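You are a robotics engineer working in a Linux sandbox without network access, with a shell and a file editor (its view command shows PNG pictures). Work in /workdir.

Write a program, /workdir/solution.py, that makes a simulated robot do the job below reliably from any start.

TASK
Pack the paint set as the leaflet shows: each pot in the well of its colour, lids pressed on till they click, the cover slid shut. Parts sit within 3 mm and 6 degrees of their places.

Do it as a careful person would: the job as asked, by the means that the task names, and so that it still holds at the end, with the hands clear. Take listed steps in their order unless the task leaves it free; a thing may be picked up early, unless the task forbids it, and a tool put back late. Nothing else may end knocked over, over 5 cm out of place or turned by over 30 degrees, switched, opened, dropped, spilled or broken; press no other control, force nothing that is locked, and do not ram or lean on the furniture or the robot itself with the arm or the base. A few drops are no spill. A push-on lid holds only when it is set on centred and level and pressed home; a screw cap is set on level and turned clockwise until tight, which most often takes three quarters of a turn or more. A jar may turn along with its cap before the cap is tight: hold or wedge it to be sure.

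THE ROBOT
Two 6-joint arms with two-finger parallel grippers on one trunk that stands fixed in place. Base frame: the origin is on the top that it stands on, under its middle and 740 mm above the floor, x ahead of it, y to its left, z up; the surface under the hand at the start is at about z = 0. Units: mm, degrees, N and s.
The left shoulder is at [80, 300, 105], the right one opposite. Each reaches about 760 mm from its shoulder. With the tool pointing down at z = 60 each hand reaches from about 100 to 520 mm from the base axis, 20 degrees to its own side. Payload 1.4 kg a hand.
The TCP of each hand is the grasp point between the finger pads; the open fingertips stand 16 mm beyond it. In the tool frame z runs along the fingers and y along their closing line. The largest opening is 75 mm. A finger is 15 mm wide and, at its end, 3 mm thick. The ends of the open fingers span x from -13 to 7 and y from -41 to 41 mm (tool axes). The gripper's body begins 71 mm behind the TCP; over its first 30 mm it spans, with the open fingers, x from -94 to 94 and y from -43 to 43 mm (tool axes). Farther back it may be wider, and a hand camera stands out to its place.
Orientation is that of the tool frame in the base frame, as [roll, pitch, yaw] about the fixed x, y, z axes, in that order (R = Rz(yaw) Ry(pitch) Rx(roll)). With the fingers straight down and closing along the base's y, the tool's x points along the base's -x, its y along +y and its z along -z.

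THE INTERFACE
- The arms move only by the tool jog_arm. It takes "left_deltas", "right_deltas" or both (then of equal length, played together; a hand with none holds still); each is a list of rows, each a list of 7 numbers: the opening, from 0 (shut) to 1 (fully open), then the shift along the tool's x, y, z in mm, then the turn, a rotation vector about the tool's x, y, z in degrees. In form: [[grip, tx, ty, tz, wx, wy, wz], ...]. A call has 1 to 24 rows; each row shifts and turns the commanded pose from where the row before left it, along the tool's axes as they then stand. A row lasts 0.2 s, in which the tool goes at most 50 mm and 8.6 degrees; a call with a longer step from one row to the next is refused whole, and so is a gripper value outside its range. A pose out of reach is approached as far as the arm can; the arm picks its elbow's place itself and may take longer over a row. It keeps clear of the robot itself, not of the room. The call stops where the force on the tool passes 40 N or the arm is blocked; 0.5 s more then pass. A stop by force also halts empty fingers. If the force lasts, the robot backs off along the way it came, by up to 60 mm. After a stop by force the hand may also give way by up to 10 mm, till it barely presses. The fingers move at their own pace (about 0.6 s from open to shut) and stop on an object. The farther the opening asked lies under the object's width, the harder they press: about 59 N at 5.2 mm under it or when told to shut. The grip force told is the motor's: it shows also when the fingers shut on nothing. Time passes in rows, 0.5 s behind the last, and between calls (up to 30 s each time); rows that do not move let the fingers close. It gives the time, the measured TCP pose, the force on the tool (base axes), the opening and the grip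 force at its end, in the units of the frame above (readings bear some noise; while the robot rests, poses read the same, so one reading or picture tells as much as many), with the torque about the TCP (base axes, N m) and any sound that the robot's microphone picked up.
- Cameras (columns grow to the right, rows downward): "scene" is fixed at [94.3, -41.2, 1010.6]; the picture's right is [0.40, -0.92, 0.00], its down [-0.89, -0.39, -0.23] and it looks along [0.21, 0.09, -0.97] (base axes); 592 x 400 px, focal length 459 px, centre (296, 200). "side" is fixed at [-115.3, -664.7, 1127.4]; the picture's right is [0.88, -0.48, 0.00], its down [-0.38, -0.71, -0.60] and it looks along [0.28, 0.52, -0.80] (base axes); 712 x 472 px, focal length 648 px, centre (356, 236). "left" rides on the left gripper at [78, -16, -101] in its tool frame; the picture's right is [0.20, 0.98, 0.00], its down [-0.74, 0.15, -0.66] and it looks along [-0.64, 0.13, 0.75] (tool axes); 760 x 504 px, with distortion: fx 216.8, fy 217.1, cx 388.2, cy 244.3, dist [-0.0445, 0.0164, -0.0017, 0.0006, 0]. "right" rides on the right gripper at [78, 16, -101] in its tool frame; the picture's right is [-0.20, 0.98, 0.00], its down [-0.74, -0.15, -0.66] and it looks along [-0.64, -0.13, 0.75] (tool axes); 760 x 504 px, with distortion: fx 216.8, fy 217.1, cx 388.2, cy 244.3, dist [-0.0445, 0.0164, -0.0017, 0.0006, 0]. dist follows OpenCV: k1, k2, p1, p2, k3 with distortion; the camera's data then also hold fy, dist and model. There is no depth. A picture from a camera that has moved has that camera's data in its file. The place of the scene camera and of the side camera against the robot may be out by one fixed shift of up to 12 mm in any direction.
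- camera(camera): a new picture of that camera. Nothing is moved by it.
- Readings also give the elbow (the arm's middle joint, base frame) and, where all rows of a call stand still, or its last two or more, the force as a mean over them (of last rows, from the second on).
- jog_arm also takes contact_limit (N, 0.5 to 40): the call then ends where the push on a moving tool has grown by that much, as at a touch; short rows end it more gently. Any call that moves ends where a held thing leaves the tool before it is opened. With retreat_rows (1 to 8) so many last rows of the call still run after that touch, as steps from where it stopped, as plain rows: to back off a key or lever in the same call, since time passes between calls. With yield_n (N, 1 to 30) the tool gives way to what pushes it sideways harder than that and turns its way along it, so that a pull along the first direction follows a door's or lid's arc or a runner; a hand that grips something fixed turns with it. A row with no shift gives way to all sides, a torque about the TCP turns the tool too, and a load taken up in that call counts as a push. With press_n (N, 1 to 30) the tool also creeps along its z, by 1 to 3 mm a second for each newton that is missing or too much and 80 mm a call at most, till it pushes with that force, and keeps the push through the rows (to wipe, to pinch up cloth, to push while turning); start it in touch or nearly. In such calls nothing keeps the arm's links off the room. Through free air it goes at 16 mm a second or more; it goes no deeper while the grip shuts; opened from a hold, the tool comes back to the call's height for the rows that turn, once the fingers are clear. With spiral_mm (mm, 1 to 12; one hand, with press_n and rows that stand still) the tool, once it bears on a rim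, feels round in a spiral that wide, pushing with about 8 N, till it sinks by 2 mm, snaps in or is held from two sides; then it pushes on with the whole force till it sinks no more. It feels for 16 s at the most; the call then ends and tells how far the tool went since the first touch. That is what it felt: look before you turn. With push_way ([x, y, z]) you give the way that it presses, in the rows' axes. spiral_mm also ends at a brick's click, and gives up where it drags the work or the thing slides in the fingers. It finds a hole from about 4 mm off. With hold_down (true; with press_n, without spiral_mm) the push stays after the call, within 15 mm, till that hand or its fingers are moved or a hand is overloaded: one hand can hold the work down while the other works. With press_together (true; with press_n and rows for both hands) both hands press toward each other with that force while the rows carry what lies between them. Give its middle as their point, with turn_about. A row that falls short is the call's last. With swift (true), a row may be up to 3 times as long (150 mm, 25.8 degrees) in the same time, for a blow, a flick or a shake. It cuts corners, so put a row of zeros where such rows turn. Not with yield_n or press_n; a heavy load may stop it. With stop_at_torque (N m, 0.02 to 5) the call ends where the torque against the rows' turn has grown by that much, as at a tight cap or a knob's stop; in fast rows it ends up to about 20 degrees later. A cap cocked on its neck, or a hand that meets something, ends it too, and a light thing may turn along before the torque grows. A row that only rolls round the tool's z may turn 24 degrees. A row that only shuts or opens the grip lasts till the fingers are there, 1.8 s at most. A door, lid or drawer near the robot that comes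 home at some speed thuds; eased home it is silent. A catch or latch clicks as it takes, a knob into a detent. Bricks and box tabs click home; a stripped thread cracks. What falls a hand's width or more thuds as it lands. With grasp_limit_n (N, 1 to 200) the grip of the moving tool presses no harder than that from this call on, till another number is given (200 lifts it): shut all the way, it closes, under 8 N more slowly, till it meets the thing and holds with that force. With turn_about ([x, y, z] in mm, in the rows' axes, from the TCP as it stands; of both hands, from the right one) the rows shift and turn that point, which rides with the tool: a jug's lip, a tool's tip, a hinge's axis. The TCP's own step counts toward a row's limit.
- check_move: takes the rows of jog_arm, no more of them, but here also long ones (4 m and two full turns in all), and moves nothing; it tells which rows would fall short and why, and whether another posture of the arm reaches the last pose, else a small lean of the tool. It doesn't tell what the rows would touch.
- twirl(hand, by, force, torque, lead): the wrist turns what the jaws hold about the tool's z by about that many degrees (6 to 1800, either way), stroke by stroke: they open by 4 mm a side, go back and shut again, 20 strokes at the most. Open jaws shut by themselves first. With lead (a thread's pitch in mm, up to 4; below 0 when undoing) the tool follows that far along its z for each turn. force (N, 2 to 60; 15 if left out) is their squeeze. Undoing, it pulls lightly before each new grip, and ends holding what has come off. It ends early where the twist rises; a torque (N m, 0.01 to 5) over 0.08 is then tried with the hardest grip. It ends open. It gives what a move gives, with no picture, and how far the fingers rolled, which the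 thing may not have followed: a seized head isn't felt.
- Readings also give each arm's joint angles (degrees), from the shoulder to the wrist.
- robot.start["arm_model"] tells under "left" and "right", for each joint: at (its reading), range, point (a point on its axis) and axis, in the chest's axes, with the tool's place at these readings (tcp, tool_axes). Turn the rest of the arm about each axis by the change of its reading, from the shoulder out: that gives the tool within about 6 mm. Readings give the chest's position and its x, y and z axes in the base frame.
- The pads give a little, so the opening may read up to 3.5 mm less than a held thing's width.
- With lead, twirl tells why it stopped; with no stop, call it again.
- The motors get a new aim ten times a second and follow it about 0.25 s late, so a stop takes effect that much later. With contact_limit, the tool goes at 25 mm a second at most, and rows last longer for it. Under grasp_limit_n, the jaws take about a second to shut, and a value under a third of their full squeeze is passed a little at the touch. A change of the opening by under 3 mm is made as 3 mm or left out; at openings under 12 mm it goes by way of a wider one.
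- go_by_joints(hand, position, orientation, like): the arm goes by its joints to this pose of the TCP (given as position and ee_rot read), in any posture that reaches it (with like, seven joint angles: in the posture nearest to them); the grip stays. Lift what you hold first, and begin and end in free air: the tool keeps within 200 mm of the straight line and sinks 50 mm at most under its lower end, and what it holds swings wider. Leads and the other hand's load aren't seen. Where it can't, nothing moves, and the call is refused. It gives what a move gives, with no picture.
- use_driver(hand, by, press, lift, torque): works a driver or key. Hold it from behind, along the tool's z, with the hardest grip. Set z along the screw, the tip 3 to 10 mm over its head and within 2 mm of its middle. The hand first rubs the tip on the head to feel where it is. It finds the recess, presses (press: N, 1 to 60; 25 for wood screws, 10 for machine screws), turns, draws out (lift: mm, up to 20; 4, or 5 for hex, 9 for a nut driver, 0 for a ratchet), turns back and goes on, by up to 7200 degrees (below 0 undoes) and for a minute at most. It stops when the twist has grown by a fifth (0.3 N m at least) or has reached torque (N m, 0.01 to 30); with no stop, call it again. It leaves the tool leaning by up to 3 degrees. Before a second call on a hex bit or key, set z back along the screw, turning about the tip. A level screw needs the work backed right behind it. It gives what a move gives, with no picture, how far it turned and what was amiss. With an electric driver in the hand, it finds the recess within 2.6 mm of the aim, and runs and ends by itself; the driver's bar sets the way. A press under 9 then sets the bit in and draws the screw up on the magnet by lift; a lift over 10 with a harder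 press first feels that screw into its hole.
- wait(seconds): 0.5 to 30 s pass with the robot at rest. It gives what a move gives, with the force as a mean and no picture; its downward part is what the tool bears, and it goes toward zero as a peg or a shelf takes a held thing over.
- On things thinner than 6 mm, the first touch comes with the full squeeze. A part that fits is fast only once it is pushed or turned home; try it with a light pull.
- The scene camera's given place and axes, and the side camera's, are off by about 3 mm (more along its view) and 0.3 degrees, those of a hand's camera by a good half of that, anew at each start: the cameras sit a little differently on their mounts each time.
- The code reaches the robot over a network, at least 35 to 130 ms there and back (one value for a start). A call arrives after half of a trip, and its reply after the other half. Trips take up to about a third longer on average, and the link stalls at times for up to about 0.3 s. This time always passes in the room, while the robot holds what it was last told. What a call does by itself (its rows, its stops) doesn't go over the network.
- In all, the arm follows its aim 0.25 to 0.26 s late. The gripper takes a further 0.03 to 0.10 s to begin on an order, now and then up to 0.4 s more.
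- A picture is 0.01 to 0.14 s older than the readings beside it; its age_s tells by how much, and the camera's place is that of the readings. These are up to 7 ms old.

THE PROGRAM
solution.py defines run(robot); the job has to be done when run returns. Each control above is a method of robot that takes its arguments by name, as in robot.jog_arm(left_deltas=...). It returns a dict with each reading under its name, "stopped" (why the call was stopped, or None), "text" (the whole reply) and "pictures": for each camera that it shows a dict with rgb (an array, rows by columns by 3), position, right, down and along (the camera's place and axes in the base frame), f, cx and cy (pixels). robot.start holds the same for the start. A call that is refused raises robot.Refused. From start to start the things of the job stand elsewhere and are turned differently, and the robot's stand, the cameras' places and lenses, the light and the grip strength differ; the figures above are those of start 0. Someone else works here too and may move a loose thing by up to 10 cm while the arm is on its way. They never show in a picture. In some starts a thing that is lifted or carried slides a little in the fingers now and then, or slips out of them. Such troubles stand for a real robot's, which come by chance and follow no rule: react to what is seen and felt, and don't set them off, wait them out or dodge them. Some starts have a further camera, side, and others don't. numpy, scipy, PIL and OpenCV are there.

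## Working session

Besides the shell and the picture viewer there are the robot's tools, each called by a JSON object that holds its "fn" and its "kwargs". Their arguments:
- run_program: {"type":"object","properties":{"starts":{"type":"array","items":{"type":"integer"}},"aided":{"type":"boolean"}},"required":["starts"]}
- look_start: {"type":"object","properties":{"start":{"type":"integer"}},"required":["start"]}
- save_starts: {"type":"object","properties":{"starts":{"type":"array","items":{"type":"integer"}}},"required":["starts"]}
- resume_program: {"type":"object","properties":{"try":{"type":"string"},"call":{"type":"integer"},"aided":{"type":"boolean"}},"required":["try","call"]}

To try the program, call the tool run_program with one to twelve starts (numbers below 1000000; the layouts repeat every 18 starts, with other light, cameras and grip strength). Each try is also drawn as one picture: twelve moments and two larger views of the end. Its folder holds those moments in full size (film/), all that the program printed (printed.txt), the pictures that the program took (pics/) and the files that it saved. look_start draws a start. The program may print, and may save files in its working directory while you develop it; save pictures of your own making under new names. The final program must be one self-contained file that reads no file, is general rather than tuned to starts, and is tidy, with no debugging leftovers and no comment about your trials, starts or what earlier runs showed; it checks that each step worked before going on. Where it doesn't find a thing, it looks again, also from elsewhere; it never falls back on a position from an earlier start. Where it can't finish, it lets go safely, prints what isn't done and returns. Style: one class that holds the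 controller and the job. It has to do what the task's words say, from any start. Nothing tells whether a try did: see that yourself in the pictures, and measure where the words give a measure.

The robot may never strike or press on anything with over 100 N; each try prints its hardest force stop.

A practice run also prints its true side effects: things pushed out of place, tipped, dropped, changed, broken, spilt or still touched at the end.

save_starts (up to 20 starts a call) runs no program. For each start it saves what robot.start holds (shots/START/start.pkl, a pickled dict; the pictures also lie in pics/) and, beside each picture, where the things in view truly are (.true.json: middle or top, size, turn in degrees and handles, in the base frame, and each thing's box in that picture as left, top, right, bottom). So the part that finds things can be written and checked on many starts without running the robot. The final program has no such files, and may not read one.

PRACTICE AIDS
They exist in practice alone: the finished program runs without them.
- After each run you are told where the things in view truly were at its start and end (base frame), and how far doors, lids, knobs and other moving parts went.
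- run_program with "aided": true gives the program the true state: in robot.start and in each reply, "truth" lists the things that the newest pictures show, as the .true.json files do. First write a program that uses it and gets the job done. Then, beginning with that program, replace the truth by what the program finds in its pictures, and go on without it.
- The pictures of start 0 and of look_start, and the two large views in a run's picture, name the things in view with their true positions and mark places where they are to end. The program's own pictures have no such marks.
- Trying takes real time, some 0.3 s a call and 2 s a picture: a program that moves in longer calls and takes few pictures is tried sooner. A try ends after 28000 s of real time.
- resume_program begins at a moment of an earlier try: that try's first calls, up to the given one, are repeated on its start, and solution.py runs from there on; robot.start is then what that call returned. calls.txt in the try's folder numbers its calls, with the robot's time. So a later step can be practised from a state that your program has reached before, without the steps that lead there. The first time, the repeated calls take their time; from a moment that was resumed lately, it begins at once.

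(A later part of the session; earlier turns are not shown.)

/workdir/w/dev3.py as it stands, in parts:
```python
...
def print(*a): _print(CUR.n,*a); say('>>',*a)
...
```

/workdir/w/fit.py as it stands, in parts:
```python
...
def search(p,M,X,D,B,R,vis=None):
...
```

```bash
cd /workdir; cat > w/sm.py <<'E'
import sys,glob,re
# sm.py RUN kind : compact trace of the steps of one kind
run,kind=sys.argv[1:3]
for f in sorted(glob.glob(f'/workdir/runs/{run}*/dev.txt')):
    out=[];on=False
    for l in open(f):
        if ' == ' in l:
            name=l.split(' == ')[1]; on=bool(re.match(kind,name))
            if on:
                m=re.search(r'(left|right) lean (\S+)',name); out.append('\n  %s %s %s%s:'%(l.split()[0],re.sub('lid of the | pot| divider','',name[:m.start()]).strip(),m[1][0].upper(),m[2]))
        elif on:
            m=re.search(r'(push|wiggle|watch)[^\[]*\[([^\]]*)\]',l)
            if m:
                v=[float(x) for x in m[2].split()]
                if m[1]=='watch' and v[2]>30: continue
                out.append({'push':'P','wiggle':'W','watch':'o'}[m[1]]+'(%.0f,%.0f,%.0f)'%tuple(x+0.001 for x in v[:3]))
            elif 'snap' in l: out.append('SNAP')
            elif '>>' in l: out.append('FAIL')
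    print(f.split('/')[-2],''.join(out).replace('-0,','0,').replace('-0)','0)'))
E
python w/sm.py 024 '(red|green|blue|yellow) pot' | cut -c1-230
```

```text
024_start56 
  176 red R18:o(0,-2,7)P(0,1,0)o(1,0,1)
  197 yellow R24:o(1,-1,13)P(0,-1,1)o(-1,0,1)
  214 green R18:o(-1,-1,13)P(-2,-2,6)W(0,1,1)o(-1,0,2)
  232 blue R12:o(0,-2,10)P(0,-2,7)W(0,0,1)o(1,0,2)
024_start58 
  143 red R30:
  166 red R30:
  168 red R30:o(-2,1,12)P(1,0,1)o(1,0,1)FAILFAILFAILFAILFAILFAILFAIL
024_start59 
  172 red R30:o(-1,0,12)P(1,0,1)o(0,-1,1)
  196 yellow R30:o(0,1,11)P(0,0,1)o(0,0,1)
  213 green R30:o(-1,2,11)P(0,-1,1)o(1,-1,1)
  230 blue R30:o(0,1,11)P(1,0,0)o(1,0,1)
024_start60 
  224 red R18:o(0,1,11)P(0,2,6)W(-1,0,1)o(0,0,1)
  242 yellow R12:o(0,2,10)P(0,2,7)W(-1,0,2)o(0,1,1)
  260 green R6:o(0,-1,10)P(-1,0,2)o(-1,0,3)o(0,1,12)P(-1,0,2)o(-1,-1,3)o(0,2,12)P(0,2,7)W(0,3,8)W(-1,3,8)o(0,3,8)o(0,1,13)P(0,0,1)o(-1,-1,3)
  291 blue R18:o(-2,0,11)P(0,0,2)o(-1,0,2)
024_start62 
  138 red L18:o(-1,-1,10)P(0,0,1)o(0,0,2)
  155 yellow R12:o(-1,0,10)P(0,1,2)o(-1,1,2)
  177 green R18:o(-1,2,13)P(0,0,1)o(-1,1,2)
  194 blue R12:o(-2,2,10)P(-2,3,7)W(1,0,2)o(0,0,2)
024_start64 
  129 red R24:o(-2,2,12)P(1,0,1)o(1,0,1)
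  151 yellow R18:o(-3,0,11)P(-3,1,7)W(1,0,2)o(0,0,1)
  169 green R12:o(-2,1,11)P(-2,2,6)W(1,1,2)o(0,-1,2)
  187 blue R12:o(-1,2,11)P(-2,3,7)W(1,0,2)o(0,-1,2)
024_start65 
  134 red R18:o(-1,3,11)P(-1,3,7)W(5,-2,7)W(5,-3,7)o(5,-3,7)o(-1,2,12)P(-1,0,1)o(0,1,1)
  158 yellow R18:o(0,1,11)P(0,1,0)o(0,1,1)
  175 green R12:o(0,1,11)P(0,0,1)o(-1,1,3)
  192 blue R12:o(-1,4,11)P(0,1,1)o(0,1,1)
024_start67 
  145 red L24:o(-2,3,15)P(1,0,1)o(2,0,0)
  162 yellow L12:
  164 yellow L12:o(-2,1,11)P(-2,2,8)W(0,0,3)W(0,0,3)o(0,0,2)
  183 green L38:o(0,2,11)P(1,-1,0)o(1,0,1)FAILFAILFAILFAILFAILFAILFAIL
024_start68 
  125 red R18:o(-2,3,10)P(-2,2,6)W(-1,0,1)o(0,1,1)
  144 yellow R12:o(-1,1,11)P(-1,1,2)o(-2,1,3)o(-2,-1,12)P(0,-1,8)W(0,-3,8)W(0,-6,8)o(1,-6,9)o(-1,1,9)P(-1,1,8)W(-1,0,8)W(0,-3,8)o(1,-2,8)o(1,-1,14)P(0,-1,9)W(0,-2,9)W(0,-4,9)o(0,-4,10)FAIL
  184 yellow R24:o(-1,2,12)P(-1,2,6)W(0,1,1)o(-1,1,2)
  202 green R0:o(-1,-2,9)P(-1,-2,4)W(-3,-1,5)W(-1,0,-1)o(1,0,-1)
  221 blue R6:o(0,2,11)P(-1,1,2)o(-1,1,3)o(-1,-1,14)P(-1,1,1)o(-1,1,3)o(-1,-1,12)P(-1,1,1)o(-1,1,3)
024_start69 
  153 red L24:o(-1,2,13)P(1,0,1)o(1,0,1)
  170 yellow L30:o(-1,1,13)P(-1,-1,1)o(0,-1,1)
  187 green L18:o(-2,0,14)P(-2,1,7)W(0,0,2)o(0,0,2)
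  205 blue L12:o(-2,2,9)P(-1,0,2)o(0,0,2)
024_start70 
  135 red L12:
  137 red L12:o(-1,-1,11)P(0,-1,1)o(0,0,2)
  154 yellow R12:o(0,0,13)P(2,0,8)W(2,-1,8)W(4,-2,8)o(2,-4,9)o(0,1,13)P(1,-1,8)W(2,-1,9)W(3,-1,8)o(3,-2,8)o(3,2,11)P(4,1,9)W(4,-1,10)W(4,-1,10)o(4,-1,10)o(1,0,16)P(4,-1,8)W(5,-1,9)W(4,-2,9)o(4,-3,9)FAIL
  202 yellow R24:o(1,0,12)P(0,-1,1)o(0,0,1)
  219 green R18:o(-1,1,12)P(-1,1,1)o(-1,1,2)
  236 blue R6:o(-1,0,11)P(-1,1,1)o(-1,0,2)
024_start71 
  136 red R24:o(-3,1,11)P(1,-1,1)o(1,0,1)
  153 yellow R18:o(-3,2,11)P(-3,2,7)W(-1,1,2)W(-1,1,2)o(-3,1,5)o(-1,1,12)P(0,0,10)W(1,0,10)W(1,0,10)o(1,0,10)o(-1,1,11)P(1,0,9)W(1,0,10)W(1,0,10)o(1,-1,10)o(-1,1,11)P(0,0,10)W(0,0,10)W(0,0,10)o(0,0,10)FAIL
  195 yellow R6:o(-2,1,10)P(-2,0,3)W(-1,0,3)W(-1,0,3)o(0,0,3)o(0,0,14)P(1,0,8)W(2,0,8)W(2,0,8)o(2,-1,9)o(-1,0,10)P(-2,0,2)W(-1,1,3)W(-1,0,3)o(-1,0,3)o(1,0,12)P(1,-1,8)W(1,0,8)W(1,0,8)o(1,-1,9)FAIL
  237 yellow R24:
  242 yellow R30:o(0,1,10)P(2,-1,0)o(2,0,0)
  259 green R38:o(-2,1,9)P(0,-1,2)o(0,0,2)
  276 blue R12:o(-1,1,10)P(-2,2,6)W(-2,2,0)o(0,0,1)
```

```bash
cd /workdir; python w/sm.py 024 'lid' | sed -E 's/(P\([^)]*\)){1,4}SNAPP\([^)]*\)/ OK/' | cut -c1-330
```

```text
024_start56 
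  269 red R30:o(4,1,22) OK
  289 yellow R12:o(-2,0,17) OK
  307 green R30:o(4,1,22) OK
  327 blue R6:o(4,4,21)o(3,0,17) OK
024_start58 
024_start59 
  38 yellow L12:
  58 yellow L12:
  60 yellow L12:
  272 red L12:
  274 red L12:o(-4,0,16)P(3,4,6)P(0,1,21)o(-4,0,19)P(2,2,6)P(1,2,23)o(-4,0,19)P(3,3,7)P(0,1,24)o(-3,1,18)P(4,2,7)P(2,2,27)o(-3,1,19)P(4,2,6)P(1,1,26)o(-3,0,19)P(3,2,7)P(1,2,26)o(-3,0,18)P(2,3,7)P(1,3,29)FAIL
  320 red L24:o(2,2,19)o(3,-1,15) OK
  341 yellow L18:o(-2,-2,17)o(-4,0,17)P(4,2,6)P(0,1,24)o(-4,0,19)P(4,2,7)P(0,0,23)o(-4,0,18)P(5,3,7)P(1,2,25)o(-3,0,19)P(4,3,7)P(0,1,22)o(-4,0,18)P(5,2,6)P(1,1,24)o(-4,0,18)P(5,2,7)P(1,1,24)o(-4,-1,20)P(3,2,7)P(2,2,24)FAIL
  389 yellow L30:o(3,-2,21) OK
  409 green R18:o(-3,-2,19)o(-4,-1,16) OK
  437 blue R12:o(-2,0,17) OK
024_start60 
  325 red R12:o(4,-1,18) OK
  343 yellow R6:o(4,0,18) OK
  362 green R38:o(4,1,19) OK
  380 blue R6:FAIL
  406 blue R0:o(-3,-2,18)o(-3,-1,16) OK
024_start62 
  231 red R12:o(-4,4,16)o(-2,-2,19) OK
  252 yellow R6:o(-4,3,18)o(-5,2,16) OK
  273 green R6:o(-2,2,19)o(-3,0,18) OK
  294 blue R-16:o(-5,3,19)o(-4,1,17) OK
024_start64 
  222 red R18:o(-5,3,17)o(-2,-2,19) OK
  243 yellow R24:o(3,-1,19) OK
  263 green R6:o(-4,2,17)o(-5,2,16) OK
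  284 blue R6:o(-3,-1,19)P(3,0,6)P(1,-1,23)o(-4,0,19)P(4,-1,6)P(2,-1,23)o(-5,1,19) OK
024_start65 
  242 red R18:o(-3,2,19)o(-4,0,16) OK
  262 yellow R12:o(-3,1,21) OK
  280 green R0:o(4,-2,18)o(4,-2,15) OK
  300 blue R6:o(4,0,18) OK
024_start67 
024_start68 
  264 red R12:o(4,-2,17)o(4,-2,17) OK
  284 yellow R6:o(3,0,20) OK
  303 green R12:o(2,1,19) OK
  321 blue R-32:FAILFAILFAILFAILFAILFAILFAILFAILFAILFAILFAILFAILFAILFAILFAILFAILFAILFAIL
024_start69 
  287 red L30:o(3,0,23) OK
  306 yellow L24:o(4,2,23) OK
  325 green L12:o(-2,3,17)o(-5,1,15) OK
  346 blue R12:
  353 blue R12:o(-4,-1,19)P(3,2,6)P(1,1,27)o(-3,0,20)P(2,2,5)P(1,1,25)o(-4,0,21)P(2,2,5)P(0,0,22)o(-4,0,19)P(1,2,5)P(-1,0,22)o(-4,-1,20)P(1,2,6)P(1,2,24)o(-3,1,18)P(3,2,6)P(0,0,23)o(-4,0,19)P(1,1,5)P(-1,0,20)FAIL
  401 blue R24:o(2,1,21) OK
024_start70 
  279 red R12:o(-3,1,18)P(3,-1,6)P(-1,1,19)o(-4,-1,18) OK
  308 yellow R6:o(-4,0,17) OK
  327 green R6:o(-2,0,18)P(3,-2,6)P(2,-2,23)o(-3,-2,20)o(-4,-1,18) OK
  352 blue R6:o(5,-1,19) OK
024_start71 
  327 red R12:o(4,1,19) OK
  346 yellow R18:o(5,0,18) OK
  364 green R12:o(5,-2,19) OK
  382 blue R-8:o(-4,1,19) OK
```

```bash
cd /workdir; grep -n "hook\|8\.2\|9\.2" w/exp1[3-7].py w/p4_old.py | cut -c1-200 | head -20; cat runs/021_start9/printed.txt | head -30 | cut -c1-160; sed -n '/^274 ==/,/^292/p' runs/024_start59/dev.txt | cut -c1-150; grep "# mark" runs/024_start59/dev.txt
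```

```text
w/exp17.py:26:                s.glide(arm,*[s.aim(arm,up(h,x*g,t*tilt)) for x,h,t in((3.5,38.2,1),(-4,37.2,1),(-3,32,.6),(0,27,0))],pace=4); print('  tilt',tilt,'on',*F())
real 102.54909324645996
274 == lid of the red pot left lean 12 hold 0 val 0.88 from [226  -1   2 -60] goal None case [383 -22  -1 -90]
276   spot lid of the red pot OK 73 0.93 [-0.  -0.9  3.4 -0.5 -0.   0. ] z 3.4
278   spot lid of the red pot OK 73 0.96 [ 0.2  1.  -0.3  0.1  0.1  0. ] z 3.1
282   load 42 1.0 [-0.5  0.1  1.3  0.  -0.4  0. ] slid 5 w 31.2
284   watch [ 2.  -1.4 39.4  0.   0.1 -0.1] case 751 0.87 1.9 | load 42 0.86 [-0.6  0.1  1.3 -0.  -0.2  0. ] slid 5 w 31.2 trim [ 0.   0.3 -0.7]
286   watch [ -4.3   0.2  16.   -0.4 -14.5   0. ] case 605 0.89 1.3 | load 22 0.68 [ 0.1  0.2  0.7  0.1 -0.2  0. ] slid 5 w 31.2 trim [ 0.4 -0.2  0.1]
287   push [ 3.4  3.7  6.2  0.8 -1.1  0.3] F [-6.3, 3.8, 0.8]
288   push [-0.4  0.7 21.1 -0.2 -0.1 -0. ] F [-3.5, 2.0, -2.2]
290   watch [ -4.1   0.2  18.8  -0.3 -14.8   0. ] case 613 0.9 0.3 | load 31 0.87 [-0.2  0.2  0.9  0.1 -0.4  0. ] slid 5 w 31.2 trim [ 0.4 -0.3  0.3]
291   push [ 1.8  1.6  6.3 -0.2 -0.7  0.3] F [-4.6, 3.6, 0.5]
292   push [ 1.   1.8 23.4 -0.  -0.5  0.1] F [-1.1, 0.7, -0.9]
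38 # mark long divider
111 # mark short divider 1
132 # mark short divider 2
153 # mark short divider 3
172 # mark red pot
196 # mark yellow pot
213 # mark green pot
230 # mark blue pot
247 # mark brush
272 # mark lid of the red pot
341 # mark lid of the yellow pot
409 # mark lid of the green pot
437 # mark lid of the blue pot
456 # mark cover
```

```bash
cd /workdir; ls; wc -l src/*.py w/*.py; sed -n 1,420p src/p4_robot.py
```

```text
pics
runs
shots
solution.py
src
start0
w
     9 src/p0_head.py
   194 src/p1_geom.py
   234 src/p2_shapes.py
   219 src/p3_vision.py
   790 src/p4_robot.py
    11 w/a5.py
    13 w/a6.py
    24 w/a7.py
    12 w/a8.py
     9 w/b1.py
    16 w/b2.py
     6 w/b3.py
    11 w/b4.py
    17 w/b5.py
    27 w/c1.py
    54 w/common.py
    13 w/cov.py
    19 w/dbg.py
    13 w/dbg2.py
    53 w/dev.py
    56 w/dev2.py
    74 w/dev3.py
    50 w/dry.py
    13 w/e1.py
   122 w/e2.py
   159 w/e3.py
     8 w/ed.py
    48 w/exp10.py
    27 w/exp11.py
    41 w/exp12.py
    47 w/exp13.py
    27 w/exp14.py
    13 w/exp15.py
    17 w/exp16.py
    47 w/exp17.py
    21 w/exp2.py
    31 w/exp3.py
    35 w/exp4.py
    77 w/exp5.py
    38 w/exp6.py
    45 w/exp7.py
    18 w/exp8.py
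    19 w/exp9.py
    25 w/f1.py
    45 w/f10.py
    16 w/f2.py
    26 w/f3.py
    24 w/f4.py
    21 w/f5.py
    30 w/f6.py
    12 w/f7.py
    23 w/f8.py
    10 w/f9.py
    94 w/fit.py
    16 w/g1.py
    12 w/g2.py
    15 w/k1.py
    48 w/kin.py
    26 w/l1.py
     4 w/l2.py
    16 w/l3.py
     8 w/lay.py
    10 w/lf.py
    21 w/lib.py
    12 w/m1.py
    32 w/m2.py
     0 w/none.py
   351 w/p4_old.py
    59 w/pf.py
    22 w/pf2.py
    24 w/s1.py
    22 w/show.py
    19 w/sm.py
    10 w/t1.py
    20 w/t2.py
    25 w/t3.py
    18 w/t4.py
    11 w/t5.py
    21 w/t6.py
    13 w/tab.py
    19 w/v1.py
     9 w/z1.py
    44 w/z2.py
     8 w/z3.py
  4018 total


# ---------------------------------------------------------------- the things of the job

FRICTION = np.array([0.25, 0.8, 0.65, 0.5, 0.45, 0.5])  # degrees by which each joint trails its command
USUAL_OFFSETS, OFFSET_SPREAD = np.array([0, -0.9, 0.7, 0, 0, 0]), np.array([1.0, 0.4, 0.5, 3.0, 1.0, 3.0])
FULL_WIDTH = 75.0
CRUISE = 66.0  # height of a load's underside on its way
SLIDE = 168.0  # how far out of its home the cover is laid on the case
PALM = box((-62, 12), (-62, 62), (-95, -55), DARK)
TIGHT = 0.25  # merit of a plan below which a better one is sought
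LEANS = (-32, -24, -16, -8, 0, 6, 12, 18, 24, 30, 38)
SURE = {"rack": 0.8, "case": 0.8, "cover": 0.85, "brush": 0.86, "pot": 0.72, "lid": 0.89, "divider": 0.8}


def thing_of(name, kind, shape, grips, squeeze, ways=(), asides=(0,)):
    """A grip is a point, a heading and a width. A way is a row of poses in the case that ends at the thing's home.

    A thing in a tight spot may be taken with the hand aside, so that one closing finger draws it over.
    """
    x, y, z, heading, width, aside, lean = np.reshape([(*g, a, n) for g in grips for a in asides for n in LEANS], (-1, 7)).T
    return Record(name=name, kind=kind, shape=shape, holds=hold_at(x, y, z, heading, lean), widths=width,
                  asides=at(0, aside), openings=width + np.maximum(22, 2 * np.abs(aside) + 7), squeeze=squeeze,
                  liking=(1 - np.abs(lean - 8) / 120) * (1 - np.abs(aside) / 36), ways=np.array(ways),
                  pose=None, holder=None, seat=None)


def divider_of(name, shape, x, y, yaws, grips, twist):
    """A divider passes the lips of the case askew and is turned straight below them."""
    ways = [at(x, y, [CRUISE, 37, 37, FLOOR], yaw + side * twist * np.array([1, 1, 0, 0]))
            for yaw in yaws for side in (1, -1)]
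    return thing_of(name, "divider", shape, grips, 200, ways)


def paint_set():
    """The parts in the leaflet's order."""
    long = divider_shape(87.6, [(x, 3.6) for x in SLOT_X], WOOD)
    short = divider_shape(57.55, [(BRUSH_Y, 7.5)], ORANGE)
    yaws = (0, 180, 15, -15, 165, 195)
    parts = [divider_of("long divider", long, 0, SLOT_Y, (0, 180), [(-12, 0, 17, 0, 4), (12, 0, 17, 180, 4)], 14)]
    parts += [divider_of(f"short divider {k + 1}", short, x, 0, (90,), [(4, 0, 17, 0, 4), (8, 0, 17, 180, 4)], 20)
              for k, x in enumerate(SLOT_X)]
    parts += [thing_of(f"{name} pot", "pot", pot_shape(colour), [(0, 0, 23, 0, 30)], 30,
                       [at(x, WELL_Y, [CRUISE, 16, WELL_FLOOR], yaw) for yaw in yaws])
              for x, (name, colour) in zip(WELL_X, PAINTS.items())]
    parts += [thing_of("brush", "brush", brush_shape(), [(-20, 0, 8, 0, 12), (-21.5, 0, 8, 180, 12)], 30,
                       [at(0, BRUSH_Y, [CRUISE, 36, 23])])]
    parts += [thing_of(f"lid of the {name} pot", "lid", lid_shape(), [(0, 0, 8.5, 0, 32)], 40,
                       [at(x, WELL_Y, [CRUISE, 38, WELL_FLOOR + 25], yaw) @ turn(1, [0, tilt, 0])
                        for yaw in yaws for tilt in (15, -15)], (0, 18, -18))
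              for x, name in zip(WELL_X, PAINTS)]
    parts += [thing_of("cover", "cover", cover_shape(), [(0, 0, 13, 90, 12), (0, 0, 13, -90, 12)], 200,
                       [at([2 + SLIDE, 2 + SLIDE, 2], 0, [CRUISE, SHELF, SHELF])])]
    return parts


def stances(thing, pose):
    """The poses of a thing that look the same as the given one."""
    return pose @ turn(2, np.arange(0, 360, thing.shape.period or 15))


def hover(tool, height):
    """Tool poses drawn back from a grip: a little straight up, and then along the fingers."""
    return raised(tool, 12) @ at(z=(height - 12) / tool[..., 2, 2])


# ---------------------------------------------------------------- the job

class Packer:
    """Controller of the two arms and the packing job."""

    def __init__(self, robot):
        self.robot, self.reply, self.clicked = robot, robot.start, False
        self.arms = [Record(name=name, side=side, links=arm_links(robot.start, name), command=read_pose(robot.start, name),
                            lens=inv(read_pose(robot.start, name)) @ camera_pose(robot.start["pictures"][name]),
                            offsets=USUAL_OFFSETS, trim=np.zeros(3), width=FULL_WIDTH, load=None, calibrated=False, drift=1.0)
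                     for side, name in enumerate(("left", "right"))]
        self.working, self.lost = None, True
        self.parts = paint_set()
        walls = [(0, side * 61.5, 41, heading, 7) for side in (-1, 1) for heading in (0, 180)]
        self.case = thing_of("case", "case", case_shape(), walls + [(-91.5, 0, 41, h, 7) for h in (-90, 90)], 200)
        self.rack = thing_of("rack", "rack", rack_shape(), [], 0)
        for k, divider in enumerate(self.parts[:4]):
            divider.holder, divider.seat = self.rack, at(0, -35 * k, 3)
        self.stand, self.bench = stand_solids([arm.links.base for arm in self.arms]), []
        self.scene_shift, self.sightings, self.failures = np.eye(4), [], []

    # ------------------------------------------------------------ moving

    def read_angles(self, arm):
        return joint_angles(arm.links, read_pose(self.reply, arm.name))

    def angles(self, arm):
        read = self.read_angles(arm)
        return read + arm.offsets + sag(read)

    def tool(self, arm):
        return tool_pose(arm.links, self.angles(arm))

    def opening(self, arm):
        return self.reply[arm.name + "_grip_width"]

    def jog(self, arm, steps, **options):
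        rows = [[arm.width / FULL_WIDTH, *map(float, step)] for step in steps]
        self.reply = self.robot.jog_arm(**{arm.name + "_deltas": rows}, **options)
        self.clicked |= any(word in str(self.reply.get("heard")) for word in ("snap", "click"))

    def set_fingers(self, arm, width, **options):
        arm.width = width
        self.jog(arm, [np.zeros(6)], **options)

    def settle(self, arm):
        """Gives an arm in free air its own place as an absolute command, from which later steps count."""
        arm.command, arm.trim = read_pose(self.reply, arm.name), np.zeros(3)
        self.reply = self.robot.go_by_joints(
            hand=arm.name, position=arm.command[:3, 3].tolist(), like=self.reply[arm.name + "_joint angles"],
            orientation=Rotation.from_matrix(arm.command[:3, :3]).as_euler("xyz", degrees=True).tolist())

    def drive(self, arm, path):
        """Commands a row of joint angles."""
        path, steps = np.asarray(path) - arm.offsets, []
        for pose in tool_pose(arm.links, path - sag(path)):
            step = six_of(inv(arm.command) @ pose)
            count = int(max(np.linalg.norm(step[:3]) / 48, np.linalg.norm(step[3:]) / 8.3)) + 1
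            marks = motion(np.outer(np.arange(count + 1) / count, step))
            steps += list(six_of(inv(marks[:-1]) @ marks[1:]))
            arm.command = pose
        for first in range(0, len(steps), 24):
            self.jog(arm, steps[first:first + 24])
            if self.reply["stopped"] or "out of reach" in self.reply["text"]:
                arm.command = read_pose(self.reply, arm.name)
                raise RuntimeError(f"the {arm.name} arm stopped short ({self.reply['stopped'] or 'out of reach'})")

    def follow(self, arm, poses, touching=False):
        """Takes the tool through poses, leading each joint by its friction; misses in free air trim later moves."""
        path = joint_angles(arm.links, at(*arm.trim) @ np.asarray(poses))
        if not (room(arm.links, path - arm.offsets) > -2).all():
            raise RuntimeError(f"a place is out of the {arm.name} arm's reach")
        steps = np.diff(np.vstack([self.angles(arm), path]), axis=0)
        arm.drift = min(1.0, arm.drift + np.abs(steps.sum(0)).max() / 30)
        self.drive(arm, path + FRICTION * np.clip(steps / 0.02, -1, 1))
        miss = (poses[-1] - self.tool(arm))[:3, 3]
        if not touching:
            if np.linalg.norm(miss) > 18:
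                raise RuntimeError(f"something holds the {arm.name} arm back")
            arm.trim = np.clip(arm.trim + 0.4 * np.clip(miss, -4, 4), -5, 5)

    def glide(self, arm, *goals, pace=15.0, touching=False):
        """Goes straight from one tool pose to the next, about pace mm a row."""
        start, poses = self.tool(arm), []
        for goal in goals:
            step = six_of(inv(start) @ goal)
            count = int(max(np.linalg.norm(step[:3]) / pace, np.linalg.norm(step[3:]) / (0.35 * pace))) + 2
            poses += list(start @ motion(np.outer(np.sin(np.arange(1, count + 1) / count * np.pi / 2), step)))
            start = goal
        self.follow(arm, poses, touching)

    def route(self, arm, goal):
        """Tool poses on a way to a goal that clears everything on the table."""
        start, solids = self.tool(arm), self.obstacles()
        centres, radii = hand_balls(self.opening(arm) if arm.load else arm.width)
        if arm.load:
            points = apply(arm.in_hand, arm.load.shape.edges[::6, :3])
            centres, radii = np.vstack([centres, points]), np.append(radii, np.full(len(points), 2.0))
        best = (-6, None)
        for height, dip in ((0, 0), (15, 0), (0, 50), (25, 50), (0, 120), (25, 120), (50, 0), (50, 200), (0, 300), (90, 300)):
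            poses = arc(arm.links, start, goal, np.linspace(0, 1, 41), height, dip)
            angles = joint_angles(arm.links, poses) - arm.offsets
            margins = [(clearance(apply(poses, centres), solids, 60) - radii).min(1),
                       np.nan_to_num(body_gap(arm.links, angles)), 3 * room(arm.links, angles)]
            value = min(margin.min() - min(12, margin[0] - 1, margin[-1] - 1) for margin in margins)
            best = max(best, (value, poses), key=lambda entry: entry[0])
            if value >= 0:
                break
        if best[1] is None:
            raise RuntimeError(f"the {arm.name} arm finds no free way")
        return best[1]

    def travel(self, arm, goal):
        poses, arm.drift = self.route(arm, goal), 1.0
        steps = six_of(inv(poses[:-1]) @ poses[1:])
        length, angle = np.linalg.norm(steps.reshape(-1, 2, 3), axis=2).sum(0)
        count = int(max(length / 26, angle / 5.2)) + 2
        marks = (1 - np.cos(np.arange(1, count + 1) / count * np.pi)) / 2 * len(steps)
        whole = np.minimum(marks.astype(int), len(steps) - 1)
        self.follow(arm, poses[whole] @ motion(steps[whole] * (marks - whole)[:, None]))

    def park(self, arm, outward=90):
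        """Draws an arm in and up, and then swings it to its own side."""
        for swivel in (bearing(arm.links, self.tool(arm)), outward * np.sign(arm.links.base[1])):
            goal = at(*arm.links.base, 0, swivel) @ hold_at(200, 0, 195, 0, 24)
            if np.linalg.norm((goal - self.tool(arm))[:3, 3]) > 25:
                self.travel(arm, goal)

    def engage(self, arm):
        """Makes an arm the one that works; the other one waits at its own side, with its elbow out of the way."""
        other = self.arms[1 - arm.side]
        if self.working is not arm:
            self.park(other)
            self.travel(other, at(*other.links.base, 0, 90 * np.sign(other.links.base[1])) @ hold_at(350, 0, 260, 0, 38))
        self.working = arm
        if not arm.calibrated:
            self.calibrate(arm)

    # ------------------------------------------------------------ what stands where

    def place_of(self, thing):
        if thing.holder:
            return None if thing.holder.pose is None else thing.holder.pose @ thing.seat
        return thing.pose

    def shape(self, thing):
        """A thing's shape with all that it holds."""
        return joined(thing.shape, [(part.shape, part.seat) for part in self.parts if part.holder is thing])

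    def standing(self, *ignored):
        """The things that are known to stand on the table or in one another."""
        ignored = [thing for thing in [*ignored, *(arm.load for arm in self.arms)] if thing]
        return [t for t in [self.case, self.rack] + self.parts if self.place_of(t) is not None
                and not any(other is t or other is t.holder for other in ignored)]

    def obstacles(self, *ignored):
        things = [solid for t in self.standing(*ignored) for solid in moved(self.place_of(t), t.shape.solids)]
        return self.stand + self.bench + things

    def taken_room(self, *ignored):
        """Blocks within which no further thing can stand."""
        return self.stand + self.bench + [block_of(t.shape, t.pose) for t in self.standing(*ignored) if not t.holder]

    # ------------------------------------------------------------ looking

    def look(self, arm):
        picture = self.robot.camera(camera=arm.name)["pictures"][arm.name]
        tool = self.tool(arm)
        view = view_of(picture, tool @ arm.lens, moved(tool, finger_shape(self.opening(arm)).solids + [PALM]))
        view.tool, view.arm, view.angles, view.range = tool, arm, self.read_angles(arm), 420
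        view.hiding = moved(tool @ arm.in_hand, arm.load.shape.solids) if arm.load else []
        view.drift, arm.drift = arm.drift, 0.2
        return view

    def look_from_above(self):
        picture = self.robot.camera(camera="scene")["pictures"]["scene"]
        view = view_of(picture, self.scene_shift @ camera_pose(picture))
        view.range = np.inf
        view.hiding = [solid for arm in self.arms for solid in arm_solids(joint_frames(arm.links, self.angles(arm)))]
        return view

    def locate(self, views, thing, least):
        """Takes a thing's place from the first picture that shows it surely, or else from the best one."""
        shape, blockers, best = self.shape(thing), self.taken_room(thing), (least, None)
        for view in views:
            near = lambda points: np.linalg.norm(points - view.eye, axis=1) < view.range
            best = max([best] + find(view, shape, blockers + view.hiding, near), key=lambda entry: entry[0])
            if best[0] > SURE[thing.kind]:
                if thing.kind in ("rack", "case", "cover"):
                    best = 1, fit_edges(view, shape, best[1], spread_of(3, 3, 3, 0.2, 0.2, 2), view.hiding).pose
                break
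        thing.pose = None if best[1] is None else levelled(best[1])
        return best[1] is not None

    def furnish(self, view):
        """Places the fixtures by the rack, and finds the leaflet that leans somewhere behind it."""
        shape, spread = leaflet_shape(), spread_of(12, 16, 4, 0.3, 0.5, 2)
        fits = [fit_edges(view, shape, self.rack.pose @ at(x, y), spread, view.hiding)
                for x, y in grid(range(190, 291, 25), range(-350, -130, 35))]
        leaflet = levelled(max(fits, key=lambda fit: fit.score).pose) @ at(-4)
        self.bench = moved(self.rack.pose, bench_solids()) + moved(leaflet, shape.solids)

    def survey(self):
        """Finds the things on the table, with the arms swung aside in turn; their cameras fill in what stays hidden."""
        loose = sorted((part for part in self.parts if not part.holder), key=lambda part: part.kind != "cover")
        missing = [self.rack] * (self.rack.pose is None) + [self.case] + loose
        overviews, close_views = [], []
        for outward in (90, 15, 130, 55, -30):
            for arm in self.arms:
                self.park(arm, outward)
            if not overviews:
                for thing in missing:
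                    thing.pose = None
            overviews.append(self.look_from_above())
            for fresh in ([], self.arms):
                close_views += [self.look(arm) for arm in fresh if missing]
                while missing and self.locate(overviews + close_views, missing[0], SURE[missing[0].kind]):
                    if missing.pop(0) is self.rack:
                        self.furnish(overviews[0])
            if not missing:
                break
        for thing in missing:
            if self.locate(overviews + close_views, thing, 0.62) and thing is self.rack:
                self.furnish(overviews[0])
        for arm in self.arms:
            self.park(arm)
        self.working = None

    def spot(self, view, thing, error):
        """Measures a thing that stands within about error mm of where it is believed, and tells if it is there."""
        shape, prior, slant = self.shape(thing), thing.pose, 0.7 * view.drift if view.arm.calibrated else 3.0
        spread = spread_of(error, error, min(error, 6 * slant), slant, slant, 0.3 * error * bool(shape.period))
        if thing.kind in ("pot", "lid", "brush"):
            prior, spread[2, 2] = levelled(prior, prior[2, 3]), (3 * view.drift) ** 2
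        blockers = view.hiding + [solid for solid in self.obstacles(thing) if solid.colour != OTHER]
        starts = [None] + ([fit_colours(view, shape, prior, spread, blockers)[0]] if error > 4 else [])
        fit = max((fit_edges(view, shape, prior, spread, blockers, start) for start in starts), key=lambda f: f.score)
        if fit.count < (120 if thing is self.case else 30) or fit.share < (0.65 if thing is self.case else 0.55):
            return False
        thing.pose = fit.pose
        if thing.kind in ("case", "cover", "rack") and np.trace(fit.spread[3:, 3:]) < 0.1:
            self.sightings.append(Record(arm=view.arm, thing=thing.name, angles=view.angles, seen=inv(view.tool) @ fit.pose))
        return True

    def seek(self, view, thing, error):
        """Measures a thing, and searches round its place if it has been moved."""
        if self.spot(view, thing, error):
            return True
        before, blockers = thing.pose, view.hiding + self.taken_room(thing)
        near = lambda points: np.linalg.norm(points[:, :2] - before[:2, 3], axis=1) < 140
        for score, thing.pose in find(view, self.shape(thing), blockers, near):
            if score > 0.6 and self.spot(view, thing, 8):
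                return True
        thing.pose = before
        return False

    def measure(self, view, thing, error):
        """Measures a thing that has to be in the picture, and tells how many mm its ends lie from where they were."""
        before = thing.pose
        if not self.seek(view, thing, error):
            self.lost = True
            raise RuntimeError(f"the {thing.name} is not where it was")
        ends = [thing.shape.low, thing.shape.high]
        after = min(stances(thing, thing.pose), key=lambda pose: abs(wrap(yaw_of(pose) - yaw_of(before))))
        return np.linalg.norm((apply(after, ends) - apply(before, ends))[:, :2], axis=1).max()

    def calibrate_camera(self, arm):
        """Finds where the hand's camera truly sits from how it sees the fingers."""
        pose, spread = np.eye(4), spread_of(1.6, 1.6, 2.0, 0.05, 0.05, 0.05)
        for width in (50.0, FULL_WIDTH):
            self.set_fingers(arm, width)
            picture = self.robot.camera(camera=arm.name)["pictures"][arm.name]
            view = view_of(picture, inv(read_pose(self.reply, arm.name)) @ camera_pose(picture))
            fit = fit_edges(view, finger_shape(self.opening(arm)), pose, spread)
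            pose, spread = fit.pose, fit.spread
        arm.lens = inv(pose) @ view.pose

    def calibrate_joints(self, arm):
        """Finds the joints' offsets from an arm's sightings: things stand level on the table and seldom move."""
        sightings = [s for s in self.sightings if s.arm is arm]
        angles, seen = np.array([s.angles + sag(s.angles) for s in sightings]), np.array([s.seen for s in sightings])

        def misfit(offsets):
            poses = tool_pose(arm.links, angles + offsets) @ seen
            steps = six_of(inv(poses[:-1]) @ poses[1:])[:, [0, 1, 5]] / (1.5, 1.5, 0.35)
            level = np.column_stack([poses[:, 2, 3], np.degrees(poses[:, :2, 2]) / 0.3])
            return np.concatenate([steps.ravel(), level.ravel(), (offsets - USUAL_OFFSETS) / OFFSET_SPREAD])

        for loss in ("soft_l1", "cauchy"):
            arm.offsets = least_squares(misfit, arm.offsets, loss=loss, f_scale=1.5).x
        self.case.pose = levelled(tool_pose(arm.links, angles[-1] + arm.offsets) @ seen[-1])

    def calibrate(self, arm):
        """Looks at the case from several postures to learn how the arm's readings are off."""
        self.calibrate_camera(arm)
        for short, heading, lean, height in ((230, 0, 30, 150), (110, 45, 15, 130), (20, 85, 10, 115), (0, 0, 30, 130),
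                                             (20, -85, 10, 115), (110, -45, 15, 130), (70, 0, 0, 115)):
            distance = np.linalg.norm(self.case.pose[:2, 3] - arm.links.base)
            goals = at(*arm.links.base, 0, bearing(arm.links, self.case.pose)) @ hold_at(
                np.clip(distance - short, 150, 350 + 3 * lean) + np.array([0, 30, -30, 60, -60]), 0, height, heading, lean)
            easy = self.ease(arm, goals[:, None], FULL_WIDTH + 30, self.obstacles()) > 0.2
            if easy.any():
                self.travel(arm, goals[easy][0])
                self.case.pose = levelled(self.case.pose)
                self.seek(self.look(arm), self.case, 14)
        if sum(s.arm is arm for s in self.sightings) < 3:
            self.lost = True
            raise RuntimeError(f"the {arm.name} hand's camera does not find the case")
        self.calibrate_joints(arm)
        arm.calibrated = True

    def align_overview(self):
        """Shifts the fixed camera and all that it has found so that it sees the case where the hand does."""
        self.park(self.working)
        by_hand = self.case.pose
        if self.locate([self.look_from_above()], self.case, SURE["case"]) and gap(self.case.pose, by_hand) < 35:
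            self.scene_shift = at(*(by_hand - self.case.pose)[:2, 3])
            self.bench = moved(self.scene_shift, self.bench)
            for thing in self.standing():
                thing.pose = None if thing.holder else self.scene_shift @ thing.pose
        else:
            self.case.pose = by_hand

    # ------------------------------------------------------------ planning

    def ease(self, arm, tools, widths, solids):
        """How easily an arm goes through rows of tool poses among solids: 1 is at ease, 0.1 tight and 0 impossible."""
        grade = lambda margin, *marks: np.interp(margin, marks, (0, 0.1, 1))
        angles = joint_angles(arm.links, tools) - arm.offsets
        ease = grade(room(arm.links, angles).min(-1), 2, 5, 20)
        fit = ease > 0
        if fit.any():
            centres, radii = hand_balls(np.broadcast_to(widths, fit.shape)[fit, None])
            free = (clearance(apply(tools[fit], centres), solids, 55) - radii - 0.08 * radii * (radii > 15)).min((1, 2))
            ease[fit] = np.min([ease[fit], grade(free, -4, 0.5, 4.5), grade(body_gap(arm.links, angles[fit]).min(1), -3, 6, 18)], 0)
        return ease

    def merits(self, arm, thing, tools, loads, widths, solids):
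        """Ease of handling a thing, for each way and hold; at the poses in loads the thing itself needs room."""
        merits = self.ease(arm, tools, widths, solids)
        fit = merits > 0
        if fit.any():
            free = clearance(apply(loads[fit], thing.shape.edges[::6, :3]), solids, 15).min((1, 2))
            merits[fit] = np.minimum(merits[fit], np.clip((free - 2) / 5, 0, 1))
        return merits

    def table_merits(self, thing, pose):
        """Merits of taking a thing from a pose or leaving it there, for each arm, stance and hold."""
        grips = stances(thing, pose)[:, None] @ thing.holds @ thing.asides
        tools, solids = np.stack([hover(grips, CRUISE), hover(grips, 44), grips], 2), self.obstacles(thing, thing.holder)
        return np.array([self.merits(arm, thing, tools, tools[:, :, :2] @ inv(thing.holds)[:, None], thing.openings, solids)
                         * (1 - np.abs(wrap(yaw_of(grips @ DOWN) - bearing(arm.links, pose))) / 900) for arm in self.arms])

    def case_merits(self, part, pose, solids, holds):
```

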